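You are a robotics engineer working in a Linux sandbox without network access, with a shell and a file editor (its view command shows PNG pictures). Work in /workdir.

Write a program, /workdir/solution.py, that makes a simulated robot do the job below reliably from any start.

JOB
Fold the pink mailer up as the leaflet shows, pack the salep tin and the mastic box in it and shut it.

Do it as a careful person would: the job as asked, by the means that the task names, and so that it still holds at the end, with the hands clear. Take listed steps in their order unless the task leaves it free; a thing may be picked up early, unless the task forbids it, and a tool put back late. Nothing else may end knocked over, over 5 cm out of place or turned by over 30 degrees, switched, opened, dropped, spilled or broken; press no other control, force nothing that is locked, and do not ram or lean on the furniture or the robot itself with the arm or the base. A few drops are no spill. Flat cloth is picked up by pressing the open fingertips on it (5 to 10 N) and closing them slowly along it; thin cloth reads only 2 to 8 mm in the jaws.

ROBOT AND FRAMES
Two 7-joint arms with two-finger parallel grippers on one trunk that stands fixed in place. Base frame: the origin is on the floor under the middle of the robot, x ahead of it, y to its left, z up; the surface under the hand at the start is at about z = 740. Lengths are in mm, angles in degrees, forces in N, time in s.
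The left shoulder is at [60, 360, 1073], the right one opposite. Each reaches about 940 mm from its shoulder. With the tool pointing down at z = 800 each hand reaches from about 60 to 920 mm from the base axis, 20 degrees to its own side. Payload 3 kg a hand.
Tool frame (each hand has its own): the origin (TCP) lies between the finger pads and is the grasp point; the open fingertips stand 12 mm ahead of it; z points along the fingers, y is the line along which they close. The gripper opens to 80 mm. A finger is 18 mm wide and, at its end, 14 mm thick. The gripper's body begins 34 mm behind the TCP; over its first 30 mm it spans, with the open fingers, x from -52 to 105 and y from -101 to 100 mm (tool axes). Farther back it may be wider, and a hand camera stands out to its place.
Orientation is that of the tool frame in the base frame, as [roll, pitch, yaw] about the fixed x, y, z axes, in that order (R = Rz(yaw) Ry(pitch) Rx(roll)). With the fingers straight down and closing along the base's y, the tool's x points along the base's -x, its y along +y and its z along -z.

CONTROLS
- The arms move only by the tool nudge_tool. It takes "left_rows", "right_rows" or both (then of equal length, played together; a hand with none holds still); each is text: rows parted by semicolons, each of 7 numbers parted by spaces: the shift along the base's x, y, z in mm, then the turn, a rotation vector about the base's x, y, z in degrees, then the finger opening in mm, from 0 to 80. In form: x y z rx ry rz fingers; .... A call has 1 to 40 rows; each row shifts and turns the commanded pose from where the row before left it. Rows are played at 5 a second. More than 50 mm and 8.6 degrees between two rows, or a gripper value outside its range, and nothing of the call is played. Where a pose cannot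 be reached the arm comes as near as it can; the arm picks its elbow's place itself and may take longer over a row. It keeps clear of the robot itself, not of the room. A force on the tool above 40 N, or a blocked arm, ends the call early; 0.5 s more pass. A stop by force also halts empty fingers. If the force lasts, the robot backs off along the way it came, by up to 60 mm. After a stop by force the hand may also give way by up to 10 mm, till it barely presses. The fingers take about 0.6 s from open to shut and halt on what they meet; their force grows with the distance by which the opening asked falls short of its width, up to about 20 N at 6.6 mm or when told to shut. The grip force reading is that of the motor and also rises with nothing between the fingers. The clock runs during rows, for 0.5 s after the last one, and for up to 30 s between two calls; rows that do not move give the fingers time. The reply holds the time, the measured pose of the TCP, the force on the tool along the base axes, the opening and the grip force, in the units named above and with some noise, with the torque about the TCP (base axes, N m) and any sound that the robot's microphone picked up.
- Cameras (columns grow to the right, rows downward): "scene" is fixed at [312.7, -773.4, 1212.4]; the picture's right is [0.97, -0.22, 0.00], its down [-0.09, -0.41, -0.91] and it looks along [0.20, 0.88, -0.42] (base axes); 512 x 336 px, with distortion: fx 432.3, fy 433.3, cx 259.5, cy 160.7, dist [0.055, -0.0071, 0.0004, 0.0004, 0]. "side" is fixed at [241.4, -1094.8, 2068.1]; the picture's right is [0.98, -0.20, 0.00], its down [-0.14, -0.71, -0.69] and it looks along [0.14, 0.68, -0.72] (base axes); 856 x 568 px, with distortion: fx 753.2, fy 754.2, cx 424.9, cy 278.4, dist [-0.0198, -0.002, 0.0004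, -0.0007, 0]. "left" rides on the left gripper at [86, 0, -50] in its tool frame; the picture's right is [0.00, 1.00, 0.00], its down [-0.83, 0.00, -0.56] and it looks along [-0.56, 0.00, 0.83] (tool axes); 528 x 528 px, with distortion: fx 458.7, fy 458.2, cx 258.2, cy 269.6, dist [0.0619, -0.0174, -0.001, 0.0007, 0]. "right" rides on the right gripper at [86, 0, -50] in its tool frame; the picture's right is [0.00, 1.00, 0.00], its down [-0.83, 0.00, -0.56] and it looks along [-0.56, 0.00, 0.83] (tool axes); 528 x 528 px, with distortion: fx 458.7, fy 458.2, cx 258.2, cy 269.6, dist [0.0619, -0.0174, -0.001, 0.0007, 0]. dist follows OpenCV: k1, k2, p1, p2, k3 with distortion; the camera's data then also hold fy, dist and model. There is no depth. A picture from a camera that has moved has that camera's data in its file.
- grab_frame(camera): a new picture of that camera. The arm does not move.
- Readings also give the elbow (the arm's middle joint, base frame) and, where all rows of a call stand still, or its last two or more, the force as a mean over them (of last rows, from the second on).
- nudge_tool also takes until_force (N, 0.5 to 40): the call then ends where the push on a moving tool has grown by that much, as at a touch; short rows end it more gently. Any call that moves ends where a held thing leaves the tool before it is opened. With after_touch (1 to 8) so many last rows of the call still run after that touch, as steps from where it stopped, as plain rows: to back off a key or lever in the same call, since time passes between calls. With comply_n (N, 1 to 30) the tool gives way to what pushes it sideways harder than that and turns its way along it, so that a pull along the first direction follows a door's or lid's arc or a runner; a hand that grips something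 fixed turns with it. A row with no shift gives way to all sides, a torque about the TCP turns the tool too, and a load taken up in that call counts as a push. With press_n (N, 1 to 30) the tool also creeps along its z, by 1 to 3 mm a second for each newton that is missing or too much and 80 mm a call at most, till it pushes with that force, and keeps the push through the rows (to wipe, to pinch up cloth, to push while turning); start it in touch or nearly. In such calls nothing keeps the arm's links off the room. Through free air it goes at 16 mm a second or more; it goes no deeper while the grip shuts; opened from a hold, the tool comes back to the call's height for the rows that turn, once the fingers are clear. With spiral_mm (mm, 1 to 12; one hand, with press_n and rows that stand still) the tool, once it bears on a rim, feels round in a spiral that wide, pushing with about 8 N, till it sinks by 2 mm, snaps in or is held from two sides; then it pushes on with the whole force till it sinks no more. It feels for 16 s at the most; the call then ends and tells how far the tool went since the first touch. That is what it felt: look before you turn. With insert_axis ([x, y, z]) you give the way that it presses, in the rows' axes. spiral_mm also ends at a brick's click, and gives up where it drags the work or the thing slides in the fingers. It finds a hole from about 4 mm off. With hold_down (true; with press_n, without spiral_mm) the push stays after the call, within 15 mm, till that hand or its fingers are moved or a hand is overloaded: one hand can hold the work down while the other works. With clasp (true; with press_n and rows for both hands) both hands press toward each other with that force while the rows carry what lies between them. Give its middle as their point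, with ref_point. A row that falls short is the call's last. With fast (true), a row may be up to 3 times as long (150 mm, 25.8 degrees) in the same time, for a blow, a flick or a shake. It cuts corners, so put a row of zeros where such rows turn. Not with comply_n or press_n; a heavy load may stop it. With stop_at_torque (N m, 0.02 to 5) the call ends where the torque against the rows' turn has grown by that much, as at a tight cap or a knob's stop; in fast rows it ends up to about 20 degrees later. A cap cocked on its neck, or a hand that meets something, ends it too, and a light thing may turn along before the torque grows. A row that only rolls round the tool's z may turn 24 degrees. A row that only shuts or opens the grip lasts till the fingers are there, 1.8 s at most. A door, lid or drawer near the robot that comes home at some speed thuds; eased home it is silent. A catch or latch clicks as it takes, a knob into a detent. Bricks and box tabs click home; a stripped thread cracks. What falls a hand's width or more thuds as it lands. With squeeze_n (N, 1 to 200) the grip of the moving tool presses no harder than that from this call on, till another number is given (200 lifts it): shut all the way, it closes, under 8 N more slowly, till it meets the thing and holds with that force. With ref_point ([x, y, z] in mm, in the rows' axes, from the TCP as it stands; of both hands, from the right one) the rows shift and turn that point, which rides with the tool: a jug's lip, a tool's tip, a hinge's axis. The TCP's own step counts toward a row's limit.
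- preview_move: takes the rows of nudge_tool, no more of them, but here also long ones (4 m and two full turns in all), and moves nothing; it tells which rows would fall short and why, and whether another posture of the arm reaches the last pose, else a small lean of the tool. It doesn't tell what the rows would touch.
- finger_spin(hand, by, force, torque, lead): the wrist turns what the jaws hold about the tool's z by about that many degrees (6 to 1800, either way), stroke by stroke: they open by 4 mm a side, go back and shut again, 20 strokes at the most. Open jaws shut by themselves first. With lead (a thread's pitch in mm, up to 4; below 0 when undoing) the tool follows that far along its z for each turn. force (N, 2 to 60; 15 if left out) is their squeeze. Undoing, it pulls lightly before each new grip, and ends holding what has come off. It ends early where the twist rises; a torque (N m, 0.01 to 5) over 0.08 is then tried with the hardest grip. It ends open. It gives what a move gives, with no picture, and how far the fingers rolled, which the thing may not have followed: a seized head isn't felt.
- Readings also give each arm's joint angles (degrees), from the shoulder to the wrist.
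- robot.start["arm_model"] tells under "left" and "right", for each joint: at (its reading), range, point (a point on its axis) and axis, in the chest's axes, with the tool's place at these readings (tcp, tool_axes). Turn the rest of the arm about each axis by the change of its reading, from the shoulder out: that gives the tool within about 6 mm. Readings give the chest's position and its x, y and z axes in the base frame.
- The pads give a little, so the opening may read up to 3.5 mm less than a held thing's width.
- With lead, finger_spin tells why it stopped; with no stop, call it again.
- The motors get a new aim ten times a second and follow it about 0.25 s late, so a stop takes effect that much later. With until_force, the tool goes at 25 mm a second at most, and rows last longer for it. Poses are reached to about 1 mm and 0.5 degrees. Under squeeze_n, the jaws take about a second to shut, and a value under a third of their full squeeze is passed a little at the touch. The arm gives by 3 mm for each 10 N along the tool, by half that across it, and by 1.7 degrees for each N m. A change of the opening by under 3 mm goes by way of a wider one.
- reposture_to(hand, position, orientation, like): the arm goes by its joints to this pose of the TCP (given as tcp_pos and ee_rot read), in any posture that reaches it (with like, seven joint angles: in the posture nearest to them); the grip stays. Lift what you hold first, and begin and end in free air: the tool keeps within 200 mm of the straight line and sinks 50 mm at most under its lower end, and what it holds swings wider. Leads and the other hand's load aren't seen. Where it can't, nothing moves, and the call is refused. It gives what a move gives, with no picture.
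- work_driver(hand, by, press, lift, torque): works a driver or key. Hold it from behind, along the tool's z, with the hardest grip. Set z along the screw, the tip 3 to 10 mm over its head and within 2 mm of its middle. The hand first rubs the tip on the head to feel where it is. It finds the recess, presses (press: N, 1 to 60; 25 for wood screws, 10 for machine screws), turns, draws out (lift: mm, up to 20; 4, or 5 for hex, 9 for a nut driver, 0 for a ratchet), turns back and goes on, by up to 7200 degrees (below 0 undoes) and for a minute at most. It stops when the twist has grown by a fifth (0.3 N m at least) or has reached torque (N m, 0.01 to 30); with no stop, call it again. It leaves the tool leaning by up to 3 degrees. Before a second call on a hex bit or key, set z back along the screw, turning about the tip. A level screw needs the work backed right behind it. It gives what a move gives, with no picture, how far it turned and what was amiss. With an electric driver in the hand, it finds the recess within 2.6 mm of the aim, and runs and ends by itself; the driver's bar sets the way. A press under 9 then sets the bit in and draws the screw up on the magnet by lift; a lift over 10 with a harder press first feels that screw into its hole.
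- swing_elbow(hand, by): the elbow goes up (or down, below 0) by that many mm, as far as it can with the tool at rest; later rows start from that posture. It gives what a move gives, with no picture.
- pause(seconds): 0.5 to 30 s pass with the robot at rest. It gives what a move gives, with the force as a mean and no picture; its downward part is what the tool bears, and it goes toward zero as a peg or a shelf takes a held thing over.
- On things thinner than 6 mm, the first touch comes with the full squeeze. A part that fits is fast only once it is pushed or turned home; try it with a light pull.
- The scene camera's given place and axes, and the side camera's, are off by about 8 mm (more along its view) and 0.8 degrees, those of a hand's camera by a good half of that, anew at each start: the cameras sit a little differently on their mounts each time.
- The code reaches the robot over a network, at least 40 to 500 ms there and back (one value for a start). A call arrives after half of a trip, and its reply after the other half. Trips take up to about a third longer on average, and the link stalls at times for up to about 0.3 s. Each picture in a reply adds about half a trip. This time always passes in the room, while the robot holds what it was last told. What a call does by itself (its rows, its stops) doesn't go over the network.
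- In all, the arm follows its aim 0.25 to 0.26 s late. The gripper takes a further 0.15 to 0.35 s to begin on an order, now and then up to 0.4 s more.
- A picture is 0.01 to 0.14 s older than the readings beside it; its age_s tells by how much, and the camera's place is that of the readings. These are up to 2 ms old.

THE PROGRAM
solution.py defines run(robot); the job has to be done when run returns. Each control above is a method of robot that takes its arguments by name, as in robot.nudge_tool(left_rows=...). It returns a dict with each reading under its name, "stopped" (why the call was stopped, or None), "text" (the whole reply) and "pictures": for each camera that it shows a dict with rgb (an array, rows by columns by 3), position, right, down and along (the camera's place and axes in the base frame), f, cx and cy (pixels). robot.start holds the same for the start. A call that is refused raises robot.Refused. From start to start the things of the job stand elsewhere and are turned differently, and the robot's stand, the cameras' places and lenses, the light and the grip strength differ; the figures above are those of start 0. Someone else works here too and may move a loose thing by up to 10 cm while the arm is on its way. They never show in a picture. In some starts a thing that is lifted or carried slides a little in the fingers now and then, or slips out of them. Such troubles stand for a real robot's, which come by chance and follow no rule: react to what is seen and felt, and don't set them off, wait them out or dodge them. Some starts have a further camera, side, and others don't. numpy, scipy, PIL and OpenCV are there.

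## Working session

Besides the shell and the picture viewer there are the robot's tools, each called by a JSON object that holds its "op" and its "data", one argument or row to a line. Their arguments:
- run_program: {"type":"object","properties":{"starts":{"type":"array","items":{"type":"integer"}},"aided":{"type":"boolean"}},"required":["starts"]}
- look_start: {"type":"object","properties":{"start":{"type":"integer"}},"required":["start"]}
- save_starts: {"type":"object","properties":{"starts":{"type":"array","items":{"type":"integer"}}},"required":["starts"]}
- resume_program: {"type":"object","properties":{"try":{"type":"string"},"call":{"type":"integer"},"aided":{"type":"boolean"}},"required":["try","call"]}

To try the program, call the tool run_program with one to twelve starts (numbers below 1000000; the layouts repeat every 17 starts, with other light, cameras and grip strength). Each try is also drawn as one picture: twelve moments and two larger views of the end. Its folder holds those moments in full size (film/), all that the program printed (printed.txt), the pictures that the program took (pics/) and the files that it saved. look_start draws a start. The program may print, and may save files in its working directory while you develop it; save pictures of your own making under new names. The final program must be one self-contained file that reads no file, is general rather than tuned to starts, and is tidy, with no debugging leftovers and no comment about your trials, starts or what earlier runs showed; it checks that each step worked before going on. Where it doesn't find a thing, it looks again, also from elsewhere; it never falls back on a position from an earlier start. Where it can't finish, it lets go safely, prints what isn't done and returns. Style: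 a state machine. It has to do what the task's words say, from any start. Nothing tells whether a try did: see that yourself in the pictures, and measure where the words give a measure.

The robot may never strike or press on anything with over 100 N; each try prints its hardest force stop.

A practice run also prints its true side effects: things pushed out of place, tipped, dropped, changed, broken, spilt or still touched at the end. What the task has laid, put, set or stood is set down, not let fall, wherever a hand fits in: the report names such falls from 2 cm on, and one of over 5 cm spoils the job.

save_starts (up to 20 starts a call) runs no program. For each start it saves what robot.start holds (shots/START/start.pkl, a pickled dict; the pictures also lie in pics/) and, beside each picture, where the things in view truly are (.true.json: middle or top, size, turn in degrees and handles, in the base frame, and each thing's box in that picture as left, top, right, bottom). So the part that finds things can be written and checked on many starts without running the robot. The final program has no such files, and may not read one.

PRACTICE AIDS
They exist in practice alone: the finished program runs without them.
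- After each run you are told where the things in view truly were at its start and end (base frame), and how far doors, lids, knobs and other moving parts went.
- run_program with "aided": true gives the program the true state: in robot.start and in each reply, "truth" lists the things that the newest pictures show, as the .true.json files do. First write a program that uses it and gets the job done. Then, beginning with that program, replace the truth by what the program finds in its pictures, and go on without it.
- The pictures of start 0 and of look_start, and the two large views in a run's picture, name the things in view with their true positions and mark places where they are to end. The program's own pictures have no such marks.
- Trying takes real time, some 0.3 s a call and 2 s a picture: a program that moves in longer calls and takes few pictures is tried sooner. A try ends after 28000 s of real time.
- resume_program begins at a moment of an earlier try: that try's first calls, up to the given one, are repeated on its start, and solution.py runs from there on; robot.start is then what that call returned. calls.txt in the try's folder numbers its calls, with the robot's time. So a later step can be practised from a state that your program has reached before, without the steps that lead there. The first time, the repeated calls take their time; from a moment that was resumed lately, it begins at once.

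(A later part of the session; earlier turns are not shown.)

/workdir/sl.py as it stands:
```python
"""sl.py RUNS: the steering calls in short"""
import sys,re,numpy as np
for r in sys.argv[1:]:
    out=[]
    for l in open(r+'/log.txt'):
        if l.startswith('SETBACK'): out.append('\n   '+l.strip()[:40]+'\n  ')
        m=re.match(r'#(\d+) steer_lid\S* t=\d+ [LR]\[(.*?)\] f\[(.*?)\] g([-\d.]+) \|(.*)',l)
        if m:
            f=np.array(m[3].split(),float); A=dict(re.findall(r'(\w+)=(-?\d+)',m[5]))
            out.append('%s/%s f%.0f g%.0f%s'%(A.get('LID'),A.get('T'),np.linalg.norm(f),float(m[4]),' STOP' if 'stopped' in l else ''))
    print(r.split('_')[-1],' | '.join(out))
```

{"op": "run_program", "data": {
  "starts": [110,108,124,114,115,116,117,122],
  "aided": true
}}

```text
start 110: the program ran to its end; ended at 1011 s after 480 calls; force stops 0; side effects: none; picture: runs/060_start110/film.png
truly, at the start (base frame, mm): pink mailer middle [636.0, -12.0, 741.0], turned 10.0 degrees; salep tin middle [531.0, 414.0, 748.0], turned -121.0 degrees; pink mailer inside top [635.0, -8.0, 743.0], turned 10.0 degrees; mastic box middle [541.0, -232.0, 748.0], turned -79.0 degrees; pink mailer tuck flap middle [591.0, 234.0, 741.0], turned to -0.0 degrees (shut 90.0, open 0.0); pink mailer left front ear middle [543.0, -114.0, 741.0], turned to -0.0 degrees (shut 90.0, open 0.0); pink mailer front wall middle [651.0, -96.0, 741.0], turned to 0.0 degrees (shut 90.0, open 0.0); pink mailer left lid wing middle [509.0, 138.0, 741.0], turned to 0.0 degrees (shut 90.0, open 0.0); pink mailer lid middle [605.0, 155.0, 741.0], turned to -0.0 degrees (shut 90.0, open 0.0); pink mailer left outer wall middle [520.0, -33.0, 741.0], turned to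 -0.0 degrees (shut 90.0, open 0.0); pink mailer left back ear middle [513.0, 51.0, 741.0], turned to 0.0 degrees (shut 90.0, open 0.0); pink mailer right front ear middle [759.0, -75.0, 741.0], turned to -0.0 degrees (shut 90.0, open 0.0); pink mailer left wall top middle [489.0, -39.0, 741.0], turned to 0.0 degrees (shut 90.0, open 0.0); pink mailer back wall middle [621.0, 73.0, 741.0], turned to -0.0 degrees (shut 90.0, open 0.0); pink mailer right lid wing middle [702.0, 174.0, 741.0], turned to 0.0 degrees (shut 90.0, open 0.0); pink mailer left inner wall middle [457.0, -45.0, 741.0], turned to 0.0 degrees (shut 90.0, open 0.0)
truly, at the end (base frame, mm): pink mailer middle [536.0, 64.0, 741.0], turned -89.0 degrees; salep tin middle [539.0, 99.0, 751.0], turned -179.0 degrees; pink mailer inside top [540.0, 64.0, 743.0], turned -89.0 degrees; mastic box middle [538.0, 43.0, 751.0], turned 1.0 degrees; pink mailer left wall top middle [533.0, 149.0, 800.0], turned to 86.1 degrees (shut 90.0, open 0.0); pink mailer left outer wall middle [533.0, 153.0, 771.0], turned to 89.5 degrees (shut 90.0, open 0.0); pink mailer left inner wall middle [534.0, 146.0, 771.0], turned to 93.2 degrees (shut 90.0, open 0.0); pink mailer left back ear middle [565.0, 150.0, 769.0], turned to 89.5 degrees (shut 90.0, open 0.0); pink mailer left lid wing middle [534.0, 140.0, 776.0], turned to 92.3 degrees (shut 90.0, open 0.0); pink mailer left front ear middle [500.0, 149.0, 771.0], turned to 89.5 degrees (shut 90.0, open 0.0); pink mailer lid middle [536.0, 64.0, 797.0], turned to 91.5 degrees (shut 90.0, open 0.0); pink mailer back wall middle [592.0, 66.0, 771.0], turned to 90.9 degrees (shut 90.0, open 0.0); pink mailer tuck flap middle [482.0, 63.0, 769.0], turned to 87.9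 degrees (shut 90.0, open 0.0); pink mailer front wall middle [477.0, 63.0, 770.0], turned to 85.7 degrees (shut 90.0, open 0.0); pink mailer right wall top middle [538.0, -21.0, 800.0], turned to 81.5 degrees (shut 90.0, open 0.0); pink mailer right outer wall middle [538.0, -24.0, 771.0], turned to 89.6 degrees (shut 90.0, open 0.0)
truly, parts that move: pink mailer tuck flap turns from 90 (shut) to 0 (open) degrees: -0 at the start, -24.3 to 118.1 on the way, 87.9 at the end; pink mailer left front ear turns from 90 (shut) to 0 (open) degrees: -0 at the start, -27.8 to 145.4 on the way, 89.5 at the end; pink mailer front wall turns from 90 (shut) to 0 (open) degrees: 0 at the start, 0 to 148.4 on the way, 85.7 at the end; pink mailer left lid wing turns from 90 (shut) to 0 (open) degrees: 0 at the start, 0 to 157.3 on the way, 92.3 at the end; pink mailer lid turns from 90 (shut) to 0 (open) degrees: -0 at the start, -42.9 to 91.6 on the way, 91.5 at the end; pink mailer left outer wall turns from 90 (shut) to 0 (open) degrees: -0 at the start, -0.5 to 90.4 on the way, 89.5 at the end; pink mailer left back ear turns from 90 (shut) to 0 (open) degrees: 0 at the start, -30.6 to 142.3 on the way, 89.5 at the end; pink mailer right front ear turns from 90 (shut) to 0 (open) degrees: -0 at the start, -27.8 to 144.8 on the way, 89.5 at the end
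The mailer is folded, packed and shut.

start 108: the program ran to its end; ended at 1009 s after 470 calls; force stops 0; side effects: none; picture: runs/060_start108/film.png
truly, at the start (base frame, mm): pink mailer middle [534.0, -22.0, 741.0], turned 150.0 degrees; salep tin middle [535.0, 218.0, 748.0], turned 93.0 degrees; pink mailer inside top [532.0, -26.0, 743.0], turned 150.0 degrees; mastic box middle [455.0, -439.0, 748.0], turned 58.0 degrees; pink mailer left lid wing middle [533.0, -219.0, 741.0], turned to 0.0 degrees (shut 90.0, open 0.0); pink mailer left back ear middle [586.0, -150.0, 741.0], turned to 0.0 degrees (shut 90.0, open 0.0); pink mailer front wall middle [577.0, 51.0, 741.0], turned to 0.0 degrees (shut 90.0, open 0.0); pink mailer tuck flap middle [408.0, -238.0, 741.0], turned to -0.0 degrees (shut 90.0, open 0.0); pink mailer lid middle [448.0, -169.0, 741.0], turned to -0.0 degrees (shut 90.0, open 0.0); pink mailer left front ear middle [671.0, -5.0, 741.0], turned to -0.0 degrees (shut 90.0, open 0.0); pink mailer back wall middle [491.0, -96.0, 741.0], turned to -0.0 degrees (shut 90.0, open 0.0); pink mailer right front ear middle [481.0, 106.0, 741.0], turned to -0.0 degrees (shut 90.0, open 0.0); pink mailer left wall top middle [663.0, -98.0, 741.0], turned to 0.0 degrees (shut 90.0, open 0.0); pink mailer left inner wall middle [691.0, -114.0, 741.0], turned to 0.0 degrees (shut 90.0, open 0.0); pink mailer left outer wall middle [635.0, -81.0, 741.0], turned to -0.0 degrees (shut 90.0, open 0.0); pink mailer right lid wing middle [363.0, -120.0, 741.0], turned to 0.0 degrees (shut 90.0, open 0.0)
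truly, at the end (base frame, mm): pink mailer middle [497.0, -65.0, 741.0], turned -92.0 degrees; salep tin middle [504.0, -32.0, 751.0], turned 178.0 degrees; pink mailer inside top [501.0, -65.0, 743.0], turned -92.0 degrees; mastic box middle [496.0, -85.0, 751.0], turned -2.0 degrees; pink mailer right wall top middle [494.0, -150.0, 800.0], turned to 87.0 degrees (shut 90.0, open 0.0); pink mailer right back ear middle [525.0, -151.0, 769.0], turned to 89.5 degrees (shut 90.0, open 0.0); pink mailer right outer wall middle [494.0, -153.0, 771.0], turned to 89.5 degrees (shut 90.0, open 0.0); pink mailer right inner wall middle [494.0, -146.0, 771.0], turned to 92.2 degrees (shut 90.0, open 0.0); pink mailer right lid wing middle [495.0, -141.0, 776.0], turned to 92.2 degrees (shut 90.0, open 0.0); pink mailer right front ear middle [460.0, -149.0, 771.0], turned to 89.5 degrees (shut 90.0, open 0.0); pink mailer lid middle [497.0, -65.0, 797.0], turned to 91.0 degrees (shut 90.0, open 0.0); pink mailer back wall middle [553.0, -67.0, 771.0], turned to 91.3 degrees (shut 90.0, open 0.0); pink mailer tuck flap middle [443.0, -63.0, 769.0], turned to 88.4 degrees (shut 90.0, open 0.0); pink mailer front wall middle [438.0, -63.0, 770.0], turned to 85.5 degrees (shut 90.0, open 0.0); pink mailer left wall top middle [500.0, 20.0, 800.0], turned to 85.5 degrees (shut 90.0, open 0.0); pink mailer left outer wall middle [500.0, 24.0, 771.0], turned to 89.5 degrees (shut 90.0, open 0.0)
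truly, parts that move: pink mailer left lid wing turns from 90 (shut) to 0 (open) degrees: 0 at the start, 0 to 156.9 on the way, 92 at the end; pink mailer left back ear turns from 90 (shut) to 0 (open) degrees: 0 at the start, -28.1 to 142.7 on the way, 89.5 at the end; pink mailer front wall turns from 90 (shut) to 0 (open) degrees: 0 at the start, 0 to 148.3 on the way, 85.5 at the end; pink mailer tuck flap turns from 90 (shut) to 0 (open) degrees: -0 at the start, -24.8 to 118.1 on the way, 88.4 at the end; pink mailer lid turns from 90 (shut) to 0 (open) degrees: -0 at the start, -44.1 to 91.1 on the way, 91 at the end; pink mailer left front ear turns from 90 (shut) to 0 (open) degrees: -0 at the start, -27.8 to 143.3 on the way, 89.5 at the end; pink mailer back wall turns from 90 (shut) to 0 (open) degrees: -0 at the start, -0 to 148.4 on the way, 91.3 at the end; pink mailer right front ear turns from 90 (shut) to 0 (open) degrees: -0 at the start, -27.8 to 144.3 on the way, 89.5 at the end
The mailer is folded, packed and shut.

start 124: the program ran to its end; ended at 1177 s after 555 calls; force stops 0; side effects: none; picture: runs/060_start124/film.png
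truly, at the start (base frame, mm): pink mailer middle [547.0, -9.0, 741.0], turned -127.0 degrees; salep tin middle [637.0, 335.0, 748.0], turned 74.0 degrees; pink mailer inside top [550.0, -12.0, 743.0], turned -127.0 degrees; mastic box middle [562.0, -356.0, 748.0], turned 74.0 degrees; pink mailer right lid wing middle [624.0, -190.0, 741.0], turned to 0.0 degrees (shut 90.0, open 0.0); pink mailer right back ear middle [548.0, -148.0, 741.0], turned to 0.0 degrees (shut 90.0, open 0.0); pink mailer lid middle [682.0, -111.0, 741.0], turned to -0.0 degrees (shut 90.0, open 0.0); pink mailer tuck flap middle [746.0, -159.0, 741.0], turned to -0.0 degrees (shut 90.0, open 0.0); pink mailer back wall middle [615.0, -61.0, 741.0], turned to -0.0 degrees (shut 90.0, open 0.0); pink mailer left front ear middle [546.0, 129.0, 741.0], turned to -0.0 degrees (shut 90.0, open 0.0); pink mailer right wall top middle [456.0, -129.0, 741.0], turned to 0.0 degrees (shut 90.0, open 0.0); pink mailer right outer wall middle [476.0, -103.0, 741.0], turned to -0.0 degrees (shut 90.0, open 0.0); pink mailer right inner wall middle [437.0, -154.0, 741.0], turned to 0.0 degrees (shut 90.0, open 0.0); pink mailer left inner wall middle [656.0, 136.0, 741.0], turned to 0.0 degrees (shut 90.0, open 0.0); pink mailer left wall top middle [637.0, 110.0, 741.0], turned to 0.0 degrees (shut 90.0, open 0.0); pink mailer left outer wall middle [617.0, 85.0, 741.0], turned to -0.0 degrees (shut 90.0, open 0.0)
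truly, at the end (base frame, mm): pink mailer middle [498.0, -62.0, 741.0], turned -89.0 degrees; salep tin middle [503.0, -29.0, 751.0], turned 1.0 degrees; pink mailer inside top [502.0, -62.0, 743.0], turned -89.0 degrees; mastic box middle [501.0, -83.0, 751.0], turned 1.0 degrees; pink mailer right wall top middle [499.0, -147.0, 800.0], turned to 88.3 degrees (shut 90.0, open 0.0); pink mailer right outer wall middle [500.0, -151.0, 771.0], turned to 89.5 degrees (shut 90.0, open 0.0); pink mailer right back ear middle [530.0, -147.0, 769.0], turned to 89.5 degrees (shut 90.0, open 0.0); pink mailer right lid wing middle [500.0, -139.0, 776.0], turned to 88.9 degrees (shut 90.0, open 0.0); pink mailer right inner wall middle [499.0, -143.0, 771.0], turned to 91.0 degrees (shut 90.0, open 0.0); pink mailer right front ear middle [466.0, -148.0, 771.0], turned to 89.5 degrees (shut 90.0, open 0.0); pink mailer lid middle [498.0, -62.0, 797.0], turned to 91.1 degrees (shut 90.0, open 0.0); pink mailer back wall middle [554.0, -61.0, 771.0], turned to 91.3 degrees (shut 90.0, open 0.0); pink mailer tuck flap middle [444.0, -63.0, 769.0], turned to 88.4 degrees (shut 90.0, open 0.0); pink mailer front wall middle [440.0, -63.0, 770.0], turned to 85.9 degrees (shut 90.0, open 0.0); pink mailer left wall top middle [497.0, 23.0, 800.0], turned to 86.5 degrees (shut 90.0, open 0.0); pink mailer left outer wall middle [497.0, 27.0, 771.0], turned to 89.5 degrees (shut 90.0, open 0.0)
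truly, parts that move: pink mailer right lid wing turns from 90 (shut) to 0 (open) degrees: 0 at the start, 0 to 155.9 on the way, 88.9 at the end; pink mailer right back ear turns from 90 (shut) to 0 (open) degrees: 0 at the start, -30.8 to 143.5 on the way, 89.5 at the end; pink mailer lid turns from 90 (shut) to 0 (open) degrees: -0 at the start, -43.9 to 91.2 on the way, 91.1 at the end; pink mailer tuck flap turns from 90 (shut) to 0 (open) degrees: -0 at the start, -23.7 to 118 on the way, 88.4 at the end; pink mailer back wall turns from 90 (shut) to 0 (open) degrees: -0 at the start, -0.1 to 148.9 on the way, 91.3 at the end; pink mailer left front ear turns from 90 (shut) to 0 (open) degrees: -0 at the start, -27 to 144.3 on the way, 89.5 at the end; pink mailer right wall top turns from 90 (shut) to 0 (open) degrees: 0 at the start, -0.7 to 98.4 on the way, 88.3 at the end; pink mailer right outer wall turns from 90 (shut) to 0 (open) degrees: -0 at the start, -0 to 90.4 on the way, 89.5 at the end
Could not shut the lid: INJECTED.
The mailer is folded, packed and shut.

start 114: the program ran to its end; ended at 1298 s after 624 calls; force stops 1, the hardest at 40 N; side effects: none; picture: runs/060_start114/film.png
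truly, at the start (base frame, mm): pink mailer middle [462.0, -149.0, 741.0], turned -94.0 degrees; salep tin middle [428.0, 313.0, 748.0], turned -166.0 degrees; pink mailer inside top [466.0, -149.0, 743.0], turned -94.0 degrees; mastic box middle [364.0, -468.0, 748.0], turned -57.0 degrees; pink mailer right inner wall middle [450.0, -330.0, 741.0], turned to 0.0 degrees (shut 90.0, open 0.0); pink mailer right wall top middle [452.0, -298.0, 741.0], turned to 0.0 degrees (shut 90.0, open 0.0); pink mailer right outer wall middle [454.0, -266.0, 741.0], turned to -0.0 degrees (shut 90.0, open 0.0); pink mailer right back ear middle [539.0, -264.0, 741.0], turned to 0.0 degrees (shut 90.0, open 0.0); pink mailer right front ear middle [371.0, -253.0, 741.0], turned to -0.0 degrees (shut 90.0, open 0.0); pink mailer right lid wing middle [626.0, -258.0, 741.0], turned to 0.0 degrees (shut 90.0, open 0.0); pink mailer left back ear middle [554.0, -45.0, 741.0], turned to 0.0 degrees (shut 90.0, open 0.0); pink mailer left lid wing middle [639.0, -62.0, 741.0], turned to 0.0 degrees (shut 90.0, open 0.0); pink mailer left inner wall middle [474.0, 33.0, 741.0], turned to 0.0 degrees (shut 90.0, open 0.0); pink mailer left wall top middle [472.0, 1.0, 741.0], turned to 0.0 degrees (shut 90.0, open 0.0); pink mailer back wall middle [548.0, -154.0, 741.0], turned to -0.0 degrees (shut 90.0, open 0.0); pink mailer left outer wall middle [470.0, -31.0, 741.0], turned to -0.0 degrees (shut 90.0, open 0.0)
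truly, at the end (base frame, mm): pink mailer middle [508.0, -65.0, 741.0], turned -88.0 degrees; salep tin middle [510.0, -32.0, 751.0], turned -178.0 degrees; pink mailer inside top [512.0, -65.0, 743.0], turned -88.0 degrees; mastic box middle [516.0, -87.0, 751.0], turned -178.0 degrees; pink mailer right wall top middle [511.0, -150.0, 800.0], turned to 82.6 degrees (shut 90.0, open 0.0); pink mailer right outer wall middle [511.0, -154.0, 771.0], turned to 89.6 degrees (shut 90.0, open 0.0); pink mailer right back ear middle [542.0, -149.0, 769.0], turned to 89.5 degrees (shut 90.0, open 0.0); pink mailer right lid wing middle [511.0, -143.0, 776.0], turned to 89.0 degrees (shut 90.0, open 0.0); pink mailer right inner wall middle [511.0, -147.0, 772.0], turned to 96.7 degrees (shut 90.0, open 0.0); pink mailer right front ear middle [477.0, -152.0, 771.0], turned to 89.5 degrees (shut 90.0, open 0.0); pink mailer lid middle [508.0, -65.0, 797.0], turned to 91.1 degrees (shut 90.0, open 0.0); pink mailer back wall middle [564.0, -63.0, 771.0], turned to 91.3 degrees (shut 90.0, open 0.0); pink mailer tuck flap middle [454.0, -67.0, 769.0], turned to 88.3 degrees (shut 90.0, open 0.0); pink mailer front wall middle [449.0, -68.0, 770.0], turned to 85.5 degrees (shut 90.0, open 0.0); pink mailer left wall top middle [504.0, 20.0, 800.0], turned to 83.1 degrees (shut 90.0, open 0.0); pink mailer left outer wall middle [504.0, 23.0, 771.0], turned to 89.5 degrees (shut 90.0, open 0.0)
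truly, parts that move: pink mailer right inner wall turns from 90 (shut) to 0 (open) degrees: 0 at the start, -0.3 to 119 on the way, 96.7 at the end; pink mailer right wall top turns from 90 (shut) to 0 (open) degrees: 0 at the start, -0.7 to 97.4 on the way, 82.6 at the end; pink mailer right outer wall turns from 90 (shut) to 0 (open) degrees: -0 at the start, -0.5 to 90.4 on the way, 89.6 at the end; pink mailer right back ear turns from 90 (shut) to 0 (open) degrees: 0 at the start, -27.5 to 142.1 on the way, 89.5 at the end; pink mailer right front ear turns from 90 (shut) to 0 (open) degrees: -0 at the start, -27.8 to 141.5 on the way, 89.5 at the end; pink mailer right lid wing turns from 90 (shut) to 0 (open) degrees: 0 at the start, 0 to 161.6 on the way, 89 at the end; pink mailer left back ear turns from 90 (shut) to 0 (open) degrees: 0 at the start, -27.5 to 143 on the way, 89.5 at the end; pink mailer left lid wing turns from 90 (shut) to 0 (open) degrees: 0 at the start, 0 to 157.8 on the way, 93.2 at the end
Could not shut the lid: INJECTED.
Could not shut the lid: INJECTED.
Could not shut the lid: the look afterwards does not show it done.
The mailer is folded, packed and shut.

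start 115: the program ran to its end; ended at 1128 s after 552 calls; force stops 1, the hardest at 40 N; side effects: none; picture: runs/060_start115/film.png
truly, at the start (base frame, mm): pink mailer middle [570.0, 213.0, 741.0], turned -97.0 degrees; salep tin middle [496.0, 503.0, 748.0], turned -112.0 degrees; pink mailer inside top [574.0, 212.0, 743.0], turned -97.0 degrees; mastic box middle [473.0, -193.0, 748.0], turned -170.0 degrees; pink mailer left front ear middle [500.0, 332.0, 741.0], turned to -0.0 degrees (shut 90.0, open 0.0); pink mailer front wall middle [485.0, 223.0, 741.0], turned to 0.0 degrees (shut 90.0, open 0.0); pink mailer left outer wall middle [584.0, 329.0, 741.0], turned to -0.0 degrees (shut 90.0, open 0.0); pink mailer left wall top middle [588.0, 362.0, 741.0], turned to 0.0 degrees (shut 90.0, open 0.0); pink mailer left inner wall middle [592.0, 393.0, 741.0], turned to 0.0 degrees (shut 90.0, open 0.0); pink mailer right inner wall middle [548.0, 32.0, 741.0], turned to 0.0 degrees (shut 90.0, open 0.0); pink mailer right wall top middle [552.0, 64.0, 741.0], turned to 0.0 degrees (shut 90.0, open 0.0); pink mailer right front ear middle [473.0, 114.0, 741.0], turned to -0.0 degrees (shut 90.0, open 0.0); pink mailer left back ear middle [667.0, 311.0, 741.0], turned to 0.0 degrees (shut 90.0, open 0.0); pink mailer right outer wall middle [556.0, 96.0, 741.0], turned to -0.0 degrees (shut 90.0, open 0.0); pink mailer back wall middle [655.0, 202.0, 741.0], turned to -0.0 degrees (shut 90.0, open 0.0); pink mailer right back ear middle [640.0, 93.0, 741.0], turned to 0.0 degrees (shut 90.0, open 0.0)
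truly, at the end (base frame, mm): pink mailer middle [481.0, -58.0, 741.0], turned -97.0 degrees; salep tin middle [491.0, -24.0, 751.0], turned -7.0 degrees; mastic box middle [482.0, -79.0, 751.0], turned 173.0 degrees; pink mailer right wall top middle [471.0, -143.0, 799.0], turned to 93.6 degrees (shut 90.0, open 0.0); pink mailer right back ear middle [502.0, -146.0, 769.0], turned to 89.5 degrees (shut 90.0, open 0.0); pink mailer right outer wall middle [471.0, -146.0, 771.0], turned to 89.5 degrees (shut 90.0, open 0.0); pink mailer right lid wing middle [473.0, -134.0, 776.0], turned to 93.0 degrees (shut 90.0, open 0.0); pink mailer right inner wall middle [472.0, -139.0, 771.0], turned to 85.7 degrees (shut 90.0, open 0.0); pink mailer right front ear middle [438.0, -139.0, 771.0], turned to 89.5 degrees (shut 90.0, open 0.0); pink mailer lid middle [481.0, -58.0, 797.0], turned to 91.1 degrees (shut 90.0, open 0.0); pink mailer back wall middle [536.0, -65.0, 771.0], turned to 91.3 degrees (shut 90.0, open 0.0); pink mailer left wall top middle [491.0, 26.0, 800.0], turned to 85.9 degrees (shut 90.0, open 0.0); pink mailer tuck flap middle [427.0, -52.0, 769.0], turned to 88.4 degrees (shut 90.0, open 0.0); pink mailer front wall middle [423.0, -51.0, 770.0], turned to 86.0 degrees (shut 90.0, open 0.0); pink mailer left outer wall middle [491.0, 30.0, 771.0], turned to 89.5 degrees (shut 90.0, open 0.0); pink mailer left back ear middle [521.0, 23.0, 769.0], turned to 89.5 degrees (shut 90.0, open 0.0)
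truly, parts that move: pink mailer left front ear turns from 90 (shut) to 0 (open) degrees: -0 at the start, -27.8 to 144.5 on the way, 89.5 at the end; pink mailer front wall turns from 90 (shut) to 0 (open) degrees: 0 at the start, 0 to 148.3 on the way, 86 at the end; pink mailer left outer wall turns from 90 (shut) to 0 (open) degrees: -0 at the start, -1.4 to 90.4 on the way, 89.5 at the end; pink mailer left wall top turns from 90 (shut) to 0 (open) degrees: 0 at the start, -0.3 to 97.9 on the way, 85.9 at the end; pink mailer left inner wall turns from 90 (shut) to 0 (open) degrees: 0 at the start, 0 to 111.9 on the way, 93.4 at the end; pink mailer right inner wall turns from 90 (shut) to 0 (open) degrees: 0 at the start, -0.3 to 112.6 on the way, 85.7 at the end; pink mailer right wall top turns from 90 (shut) to 0 (open) degrees: 0 at the start, -0.6 to 97.6 on the way, 93.6 at the end; pink mailer right front ear turns from 90 (shut) to 0 (open) degrees: -0 at the start, -27.8 to 145.1 on the way, 89.5 at the end
Could not shut the lid: the lid does not come down.
The mailer is folded, packed and shut.

start 116: the program ran to its end; ended at 1059 s after 502 calls; force stops 0; side effects: none; picture: runs/060_start116/film.png
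truly, at the start (base frame, mm): pink mailer middle [600.0, -2.0, 741.0], turned 30.0 degrees; salep tin middle [677.0, 289.0, 748.0], turned 65.0 degrees; pink mailer inside top [598.0, 1.0, 743.0], turned 30.0 degrees; mastic box middle [685.0, -333.0, 748.0], turned 76.0 degrees; pink mailer left front ear middle [547.0, -130.0, 741.0], turned to -0.0 degrees (shut 90.0, open 0.0); pink mailer right lid wing middle [599.0, 194.0, 741.0], turned to 0.0 degrees (shut 90.0, open 0.0); pink mailer lid middle [515.0, 144.0, 741.0], turned to -0.0 degrees (shut 90.0, open 0.0); pink mailer tuck flap middle [474.0, 213.0, 741.0], turned to -0.0 degrees (shut 90.0, open 0.0); pink mailer right back ear middle [652.0, 125.0, 741.0], turned to 0.0 degrees (shut 90.0, open 0.0); pink mailer front wall middle [642.0, -76.0, 741.0], turned to 0.0 degrees (shut 90.0, open 0.0); pink mailer back wall middle [557.0, 72.0, 741.0], turned to -0.0 degrees (shut 90.0, open 0.0); pink mailer left outer wall middle [498.0, -61.0, 741.0], turned to -0.0 degrees (shut 90.0, open 0.0); pink mailer left wall top middle [470.0, -78.0, 741.0], turned to -0.0 degrees (shut 90.0, open 0.0); pink mailer left inner wall middle [442.0, -94.0, 741.0], turned to -0.0 degrees (shut 90.0, open 0.0); pink mailer left lid wing middle [429.0, 96.0, 741.0], turned to 0.0 degrees (shut 90.0, open 0.0); pink mailer right outer wall middle [701.0, 56.0, 741.0], turned to -0.0 degrees (shut 90.0, open 0.0)
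truly, at the end (base frame, mm): pink mailer middle [528.0, 63.0, 741.0], turned -86.0 degrees; salep tin middle [532.0, 98.0, 751.0], turned 4.0 degrees; pink mailer inside top [532.0, 63.0, 743.0], turned -86.0 degrees; mastic box middle [532.0, 43.0, 751.0], turned 4.0 degrees; pink mailer left wall top middle [523.0, 148.0, 800.0], turned to 87.8 degrees (shut 90.0, open 0.0); pink mailer left outer wall middle [523.0, 152.0, 771.0], turned to 89.5 degrees (shut 90.0, open 0.0); pink mailer left back ear middle [554.0, 150.0, 769.0], turned to 89.5 degrees (shut 90.0, open 0.0); pink mailer left lid wing middle [524.0, 140.0, 776.0], turned to 90.3 degrees (shut 90.0, open 0.0); pink mailer left inner wall middle [523.0, 144.0, 771.0], turned to 91.5 degrees (shut 90.0, open 0.0); pink mailer left front ear middle [489.0, 146.0, 771.0], turned to 89.5 degrees (shut 90.0, open 0.0); pink mailer lid middle [529.0, 63.0, 797.0], turned to 91.1 degrees (shut 90.0, open 0.0); pink mailer back wall middle [584.0, 67.0, 771.0], turned to 91.3 degrees (shut 90.0, open 0.0); pink mailer tuck flap middle [474.0, 60.0, 769.0], turned to 88.4 degrees (shut 90.0, open 0.0); pink mailer front wall middle [470.0, 60.0, 770.0], turned to 86.3 degrees (shut 90.0, open 0.0); pink mailer right wall top middle [534.0, -22.0, 800.0], turned to 82.4 degrees (shut 90.0, open 0.0); pink mailer right outer wall middle [534.0, -25.0, 771.0], turned to 89.6 degrees (shut 90.0, open 0.0)
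truly, parts that move: pink mailer left front ear turns from 90 (shut) to 0 (open) degrees: -0 at the start, -28.8 to 144.9 on the way, 89.5 at the end; pink mailer right lid wing turns from 90 (shut) to 0 (open) degrees: 0 at the start, 0 to 147.1 on the way, 89 at the end; pink mailer lid turns from 90 (shut) to 0 (open) degrees: -0 at the start, -43 to 91.2 on the way, 91.1 at the end; pink mailer tuck flap turns from 90 (shut) to 0 (open) degrees: -0 at the start, -23.7 to 118 on the way, 88.4 at the end; pink mailer right back ear turns from 90 (shut) to 0 (open) degrees: 0 at the start, -27.9 to 143.3 on the way, 89.5 at the end; pink mailer front wall turns from 90 (shut) to 0 (open) degrees: 0 at the start, 0 to 148.8 on the way, 86.3 at the end; pink mailer back wall turns from 90 (shut) to 0 (open) degrees: -0 at the start, -0 to 148.4 on the way, 91.3 at the end; pink mailer left outer wall turns from 90 (shut) to 0 (open) degrees: -0 at the start, -0 to 90.4 on the way, 89.5 at the end
The mailer is folded, packed and shut.

start 117: the program ran to its end; ended at 1221 s after 573 calls; force stops 2, the hardest at 40 N; side effects: none; picture: runs/060_start117/film.png
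truly, at the start (base frame, mm): pink mailer middle [599.0, 77.0, 741.0], turned 180.0 degrees; salep tin middle [537.0, 321.0, 748.0], turned 17.0 degrees; pink mailer inside top [599.0, 73.0, 743.0], turned 180.0 degrees; mastic box middle [590.0, -238.0, 748.0], turned 161.0 degrees; pink mailer right front ear middle [490.0, 161.0, 741.0], turned to -0.0 degrees (shut 90.0, open 0.0); pink mailer front wall middle [599.0, 162.0, 741.0], turned to 0.0 degrees (shut 90.0, open 0.0); pink mailer tuck flap middle [598.0, -173.0, 741.0], turned to -0.0 degrees (shut 90.0, open 0.0); pink mailer right lid wing middle [500.0, -93.0, 741.0], turned to 0.0 degrees (shut 90.0, open 0.0); pink mailer right outer wall middle [482.0, 77.0, 741.0], turned to -0.0 degrees (shut 90.0, open 0.0); pink mailer right wall top middle [449.0, 77.0, 741.0], turned to 0.0 degrees (shut 90.0, open 0.0); pink mailer lid middle [598.0, -93.0, 741.0], turned to -0.0 degrees (shut 90.0, open 0.0); pink mailer right inner wall middle [417.0, 77.0, 741.0], turned to 0.0 degrees (shut 90.0, open 0.0); pink mailer left front ear middle [709.0, 160.0, 741.0], turned to -0.0 degrees (shut 90.0, open 0.0); pink mailer right back ear middle [489.0, -7.0, 741.0], turned to 0.0 degrees (shut 90.0, open 0.0); pink mailer back wall middle [599.0, -9.0, 741.0], turned to -0.0 degrees (shut 90.0, open 0.0); pink mailer left lid wing middle [697.0, -94.0, 741.0], turned to 0.0 degrees (shut 90.0, open 0.0)
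truly, at the end (base frame, mm): pink mailer middle [546.0, -61.0, 741.0], turned -89.0 degrees; salep tin middle [552.0, -27.0, 751.0], turned 1.0 degrees; pink mailer inside top [550.0, -61.0, 743.0], turned -89.0 degrees; mastic box middle [554.0, -81.0, 751.0], turned -179.0 degrees; pink mailer right wall top middle [548.0, -147.0, 800.0], turned to 84.3 degrees (shut 90.0, open 0.0); pink mailer right outer wall middle [549.0, -150.0, 771.0], turned to 89.5 degrees (shut 90.0, open 0.0); pink mailer right front ear middle [515.0, -147.0, 771.0], turned to 89.5 degrees (shut 90.0, open 0.0); pink mailer right lid wing middle [548.0, -139.0, 776.0], turned to 89.1 degrees (shut 90.0, open 0.0); pink mailer right inner wall middle [548.0, -143.0, 772.0], turned to 95.0 degrees (shut 90.0, open 0.0); pink mailer right back ear middle [579.0, -146.0, 769.0], turned to 89.5 degrees (shut 90.0, open 0.0); pink mailer lid middle [547.0, -61.0, 797.0], turned to 91.1 degrees (shut 90.0, open 0.0); pink mailer tuck flap middle [492.0, -63.0, 769.0], turned to 88.4 degrees (shut 90.0, open 0.0); pink mailer front wall middle [488.0, -63.0, 770.0], turned to 85.5 degrees (shut 90.0, open 0.0); pink mailer back wall middle [602.0, -60.0, 771.0], turned to 91.3 degrees (shut 90.0, open 0.0); pink mailer left wall top middle [544.0, 24.0, 800.0], turned to 80.8 degrees (shut 90.0, open 0.0); pink mailer left outer wall middle [544.0, 27.0, 771.0], turned to 89.6 degrees (shut 90.0, open 0.0)
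truly, parts that move: pink mailer right front ear turns from 90 (shut) to 0 (open) degrees: -0 at the start, -24.1 to 144.2 on the way, 89.5 at the end; pink mailer front wall turns from 90 (shut) to 0 (open) degrees: 0 at the start, 0 to 146.9 on the way, 85.5 at the end; pink mailer tuck flap turns from 90 (shut) to 0 (open) degrees: -0 at the start, -25 to 115.7 on the way, 88.4 at the end; pink mailer right lid wing turns from 90 (shut) to 0 (open) degrees: 0 at the start, 0 to 156.5 on the way, 89.1 at the end; pink mailer right outer wall turns from 90 (shut) to 0 (open) degrees: -0 at the start, -0 to 90.4 on the way, 89.5 at the end; pink mailer right wall top turns from 90 (shut) to 0 (open) degrees: 0 at the start, -0.6 to 97.4 on the way, 84.3 at the end; pink mailer lid turns from 90 (shut) to 0 (open) degrees: -0 at the start, -43.7 to 91.1 on the way, 91.1 at the end; pink mailer right inner wall turns from 90 (shut) to 0 (open) degrees: 0 at the start, -0.3 to 117.4 on the way, 95 at the end
Could not shut the lid: INJECTED.
Could not shut the lid: INJECTED.
The mailer is folded, packed and shut.

start 122: the program ran to its end; ended at 1434 s after 733 calls; force stops 1, the hardest at 40 N; side effects: none; picture: runs/060_start122/film.png
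truly, at the start (base frame, mm): pink mailer middle [558.0, -8.0, 741.0], turned -118.0 degrees; salep tin middle [528.0, 355.0, 748.0], turned 127.0 degrees; pink mailer inside top [562.0, -10.0, 743.0], turned -118.0 degrees; mastic box middle [531.0, -325.0, 748.0], turned -70.0 degrees; pink mailer left inner wall middle [645.0, 151.0, 741.0], turned to 0.0 degrees (shut 90.0, open 0.0); pink mailer left wall top middle [630.0, 123.0, 741.0], turned to 0.0 degrees (shut 90.0, open 0.0); pink mailer left front ear middle [536.0, 128.0, 741.0], turned to -0.0 degrees (shut 90.0, open 0.0); pink mailer left outer wall middle [614.0, 95.0, 741.0], turned to -0.0 degrees (shut 90.0, open 0.0); pink mailer left back ear middle [684.0, 48.0, 741.0], turned to 0.0 degrees (shut 90.0, open 0.0); pink mailer right lid wing middle [661.0, -176.0, 741.0], turned to 0.0 degrees (shut 90.0, open 0.0); pink mailer right back ear middle [580.0, -145.0, 741.0], turned to 0.0 degrees (shut 90.0, open 0.0); pink mailer front wall middle [483.0, 32.0, 741.0], turned to 0.0 degrees (shut 90.0, open 0.0); pink mailer right inner wall middle [471.0, -168.0, 741.0], turned to 0.0 degrees (shut 90.0, open 0.0); pink mailer right wall top middle [487.0, -140.0, 741.0], turned to 0.0 degrees (shut 90.0, open 0.0); pink mailer right outer wall middle [502.0, -112.0, 741.0], turned to -0.0 degrees (shut 90.0, open 0.0); pink mailer left lid wing middle [755.0, -3.0, 741.0], turned to 0.0 degrees (shut 90.0, open 0.0)
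truly, at the end (base frame, mm): pink mailer middle [500.0, -60.0, 741.0], turned -91.0 degrees; salep tin middle [504.0, -27.0, 751.0], turned 179.0 degrees; pink mailer inside top [504.0, -60.0, 743.0], turned -91.0 degrees; mastic box middle [501.0, -83.0, 751.0], turned -1.0 degrees; pink mailer right wall top middle [499.0, -145.0, 800.0], turned to 87.5 degrees (shut 90.0, open 0.0); pink mailer right outer wall middle [499.0, -149.0, 771.0], turned to 89.5 degrees (shut 90.0, open 0.0); pink mailer right back ear middle [530.0, -146.0, 769.0], turned to 89.5 degrees (shut 90.0, open 0.0); pink mailer right lid wing middle [499.0, -138.0, 776.0], turned to 88.9 degrees (shut 90.0, open 0.0); pink mailer right inner wall middle [499.0, -142.0, 771.0], turned to 91.8 degrees (shut 90.0, open 0.0); pink mailer right front ear middle [466.0, -145.0, 771.0], turned to 89.5 degrees (shut 90.0, open 0.0); pink mailer lid middle [501.0, -60.0, 797.0], turned to 91.1 degrees (shut 90.0, open 0.0); pink mailer back wall middle [556.0, -61.0, 771.0], turned to 91.3 degrees (shut 90.0, open 0.0); pink mailer tuck flap middle [446.0, -59.0, 769.0], turned to 88.4 degrees (shut 90.0, open 0.0); pink mailer front wall middle [442.0, -59.0, 770.0], turned to 86.1 degrees (shut 90.0, open 0.0); pink mailer left wall top middle [502.0, 25.0, 800.0], turned to 85.1 degrees (shut 90.0, open 0.0); pink mailer left outer wall middle [502.0, 28.0, 771.0], turned to 89.5 degrees (shut 90.0, open 0.0)
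truly, parts that move: pink mailer left inner wall turns from 90 (shut) to 0 (open) degrees: 0 at the start, -1.4 to 114 on the way, 94.2 at the end; pink mailer left wall top turns from 90 (shut) to 0 (open) degrees: 0 at the start, -1.6 to 98.1 on the way, 85.1 at the end; pink mailer left front ear turns from 90 (shut) to 0 (open) degrees: -0 at the start, -28 to 145.9 on the way, 89.5 at the end; pink mailer left outer wall turns from 90 (shut) to 0 (open) degrees: -0 at the start, -1 to 90.4 on the way, 89.5 at the end; pink mailer left back ear turns from 90 (shut) to 0 (open) degrees: 0 at the start, -33.9 to 144.3 on the way, 89.5 at the end; pink mailer right lid wing turns from 90 (shut) to 0 (open) degrees: 0 at the start, 0 to 155 on the way, 88.9 at the end; pink mailer right back ear turns from 90 (shut) to 0 (open) degrees: 0 at the start, -33.9 to 142.2 on the way, 89.5 at the end; pink mailer front wall turns from 90 (shut) to 0 (open) degrees: 0 at the start, 0 to 148.7 on the way, 86.1 at the end
Could not fold the first side wall: the look afterwards does not show it done.
Could not pack the salep tin: the salep tin slipped out of the fingers.
Could not pack the salep tin: the salep tin slipped out of the fingers.
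Could not shut the lid: the tuck flap jams.
Could not shut the lid: INJECTED.
The mailer is folded, packed and shut.
```

```bash
cd /workdir; python3 sl.py runs/060_start*
```

```text
start108 -19/54 f1 g80 | 48/54 f3 g80 | 48/61 f2 g72 | 48/72 f1 g69 | 49/78 f1 g65 | 49/89 f3 g61 | 50/98 f3 g58 | 49/107 f3 g54 | 50/116 f4 g50 | 57/118 f3 g50 | 65/115 f5 g51 | 72/112 f7 g51 | 77/98 f1 g50 STOP | 77/98 f3 g50 | 82/95 f4 g50 | 85/94 f3 g50
start110 -18/52 f1 g80 | 47/52 f3 g80 | 47/60 f2 g72 | 48/68 f2 g69 | 48/77 f2 g65 | 49/88 f2 g62 | 51/96 f2 g58 | 51/104 f2 g54 | 51/114 f4 g50 | 57/118 f3 g50 | 64/116 f5 g50 | 71/111 f6 g51 | 75/99 f2 g50 STOP | 78/98 f3 g50 | 82/95 f3 g50 | 85/94 f3 g49
start114 -18/53 f1 g80 | 47/53 f3 g80 | 48/60 f2 g72 | 48/69 f2 g69 | 49/80 f3 g65 | 49/90 f2 g61 | 50/99 f2 g58 | 50/108 f3 g54 | 50/122 f3 g49 | 57/122 f4 g51 | 64/119 f1 g50 STOP | 63/119 f7 g50 | 69/116 f8 g51 | 
   SETBACK INJECTED
   | -9/52 f1 g80 | 56/52 f3 g80 | 54/54 f2 g72 | 54/64 f1 g69 | 54/72 f2 g65 | 54/84 f2 g61 | 55/94 f1 g55 | 53/105 f1 g54 | 52/112 f2 g53 | 58/117 f5 g50 | 66/114 f8 g50 | 72/109 f5 g51 | 
   SETBACK INJECTED
   | 
   SETBACK the look afterwards does not sho
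   | -5/52 f1 g80 | 58/52 f2 g80 | 57/53 f2 g72 | 58/58 f2 g68 | 58/68 f1 g65 | 58/78 f2 g61 | 58/89 f3 g58 | 53/107 f1 g52 | 53/112 f1 g49 STOP | 52/115 f3 g50 | 59/114 f5 g50 | 66/111 f6 g50 | 71/106 f7 g50 | 77/98 f4 g50 | 83/94 f3 g50 | 85/93 f1 g50
start115 -17/52 f1 g80 | 11/52 f2 g80 STOP | 
   SETBACK the lid does not come down
   | None/52 f1 g80 | 49/52 f2 g80 | 49/56 f3 g72 | 50/65 f2 g69 | 50/75 f2 g65 | 51/85 f2 g61 | 52/94 f2 g58 | 53/114 f2 g46 | 53/114 f3 g50 | 60/117 f5 g50 | 66/114 f7 g50 | 73/108 f5 g51 | 79/97 f4 g50 | 85/94 f3 g50 | 86/93 f1 g50
start116 -18/52 f1 g80 | 48/52 f3 g80 | 48/59 f2 g73 | 48/67 f2 g69 | 48/78 f1 g66 | 50/84 f2 g61 | 50/96 f2 g58 | 50/105 f2 g54 | 50/116 f4 g50 | 56/118 f4 g51 | 62/115 f6 g51 | 69/110 f5 g51 | 76/98 f2 g50 | 82/96 f5 g50 | 84/94 f2 g50
start117 -18/53 f1 g80 | 48/53 f3 g80 | 48/59 f1 g72 | 49/68 f4 g70 | 50/76 f2 g65 | 50/86 f2 g61 | 
   SETBACK INJECTED
   | -15/48 f1 g80 | 48/49 f2 g80 | 48/52 f1 g72 | 48/60 f1 g69 | 48/73 f2 g65 | 49/83 f2 g61 | 50/93 f2 g57 | 51/103 f3 g53 | 50/115 f3 g49 | 54/115 f2 g50 STOP | 58/115 f4 g50 | 
   SETBACK INJECTED
   | -12/50 f2 g80 | 52/50 f1 g80 | 51/53 f1 g73 | 51/61 f0 g69 | 51/73 f1 g65 | 51/83 f1 g61 | 52/94 f2 g57 | 52/104 f1 g54 | 52/113 f4 g50 | 59/114 f3 g50 | 66/112 f6 g50 | 72/105 f5 g50 | 78/97 f2 g50 | 82/95 f2 g50 | 85/94 f1 g50
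start122 
   SETBACK the look afterwards does not sho
   | 
   SETBACK the salep tin slipped out of the
   | 
   SETBACK the salep tin slipped out of the
   | -18/52 f1 g80 | 48/53 f3 g79 | 49/57 f2 g72 | 49/66 f2 g68 | 48/74 f1 g79 | 
   SETBACK the tuck flap jams
   | -15/46 f1 g80 | 48/47 f2 g80 | 49/48 f2 g72 | 49/57 f1 g69 | 50/70 f2 g65 | 51/79 f2 g62 | 51/90 f3 g58 | 52/100 f3 g54 | 52/110 f2 g50 | 59/114 f4 g50 | 66/110 f5 g51 | 72/102 f6 g51 | 78/98 f3 g50 | 
   SETBACK INJECTED
  
start124 -18/52 f1 g80 | 47/52 f3 g80 | 47/60 f3 g73 | 48/67 f2 g69 | 49/77 f1 g65 | 48/89 f1 g62 | 49/97 f3 g58 | 49/106 f2 g54 | 49/116 f3 g50 | 56/118 f4 g51 | 63/115 f7 g51 | 
   SETBACK INJECTED
   | -11/53 f0 g80 | 47/54 f2 g80 | 47/58 f1 g73 | 48/67 f1 g69 | 48/77 f2 g65 | 50/85 f1 g61 | 50/95 f3 g58 | 50/106 f1 g55 | 51/113 f4 g50 | 57/115 f6 g50 | 64/113 f6 g51 | 70/106 f5 g51 | 77/98 f3 g50 | 81/96 f4 g50 | 84/94 f3 g50
```

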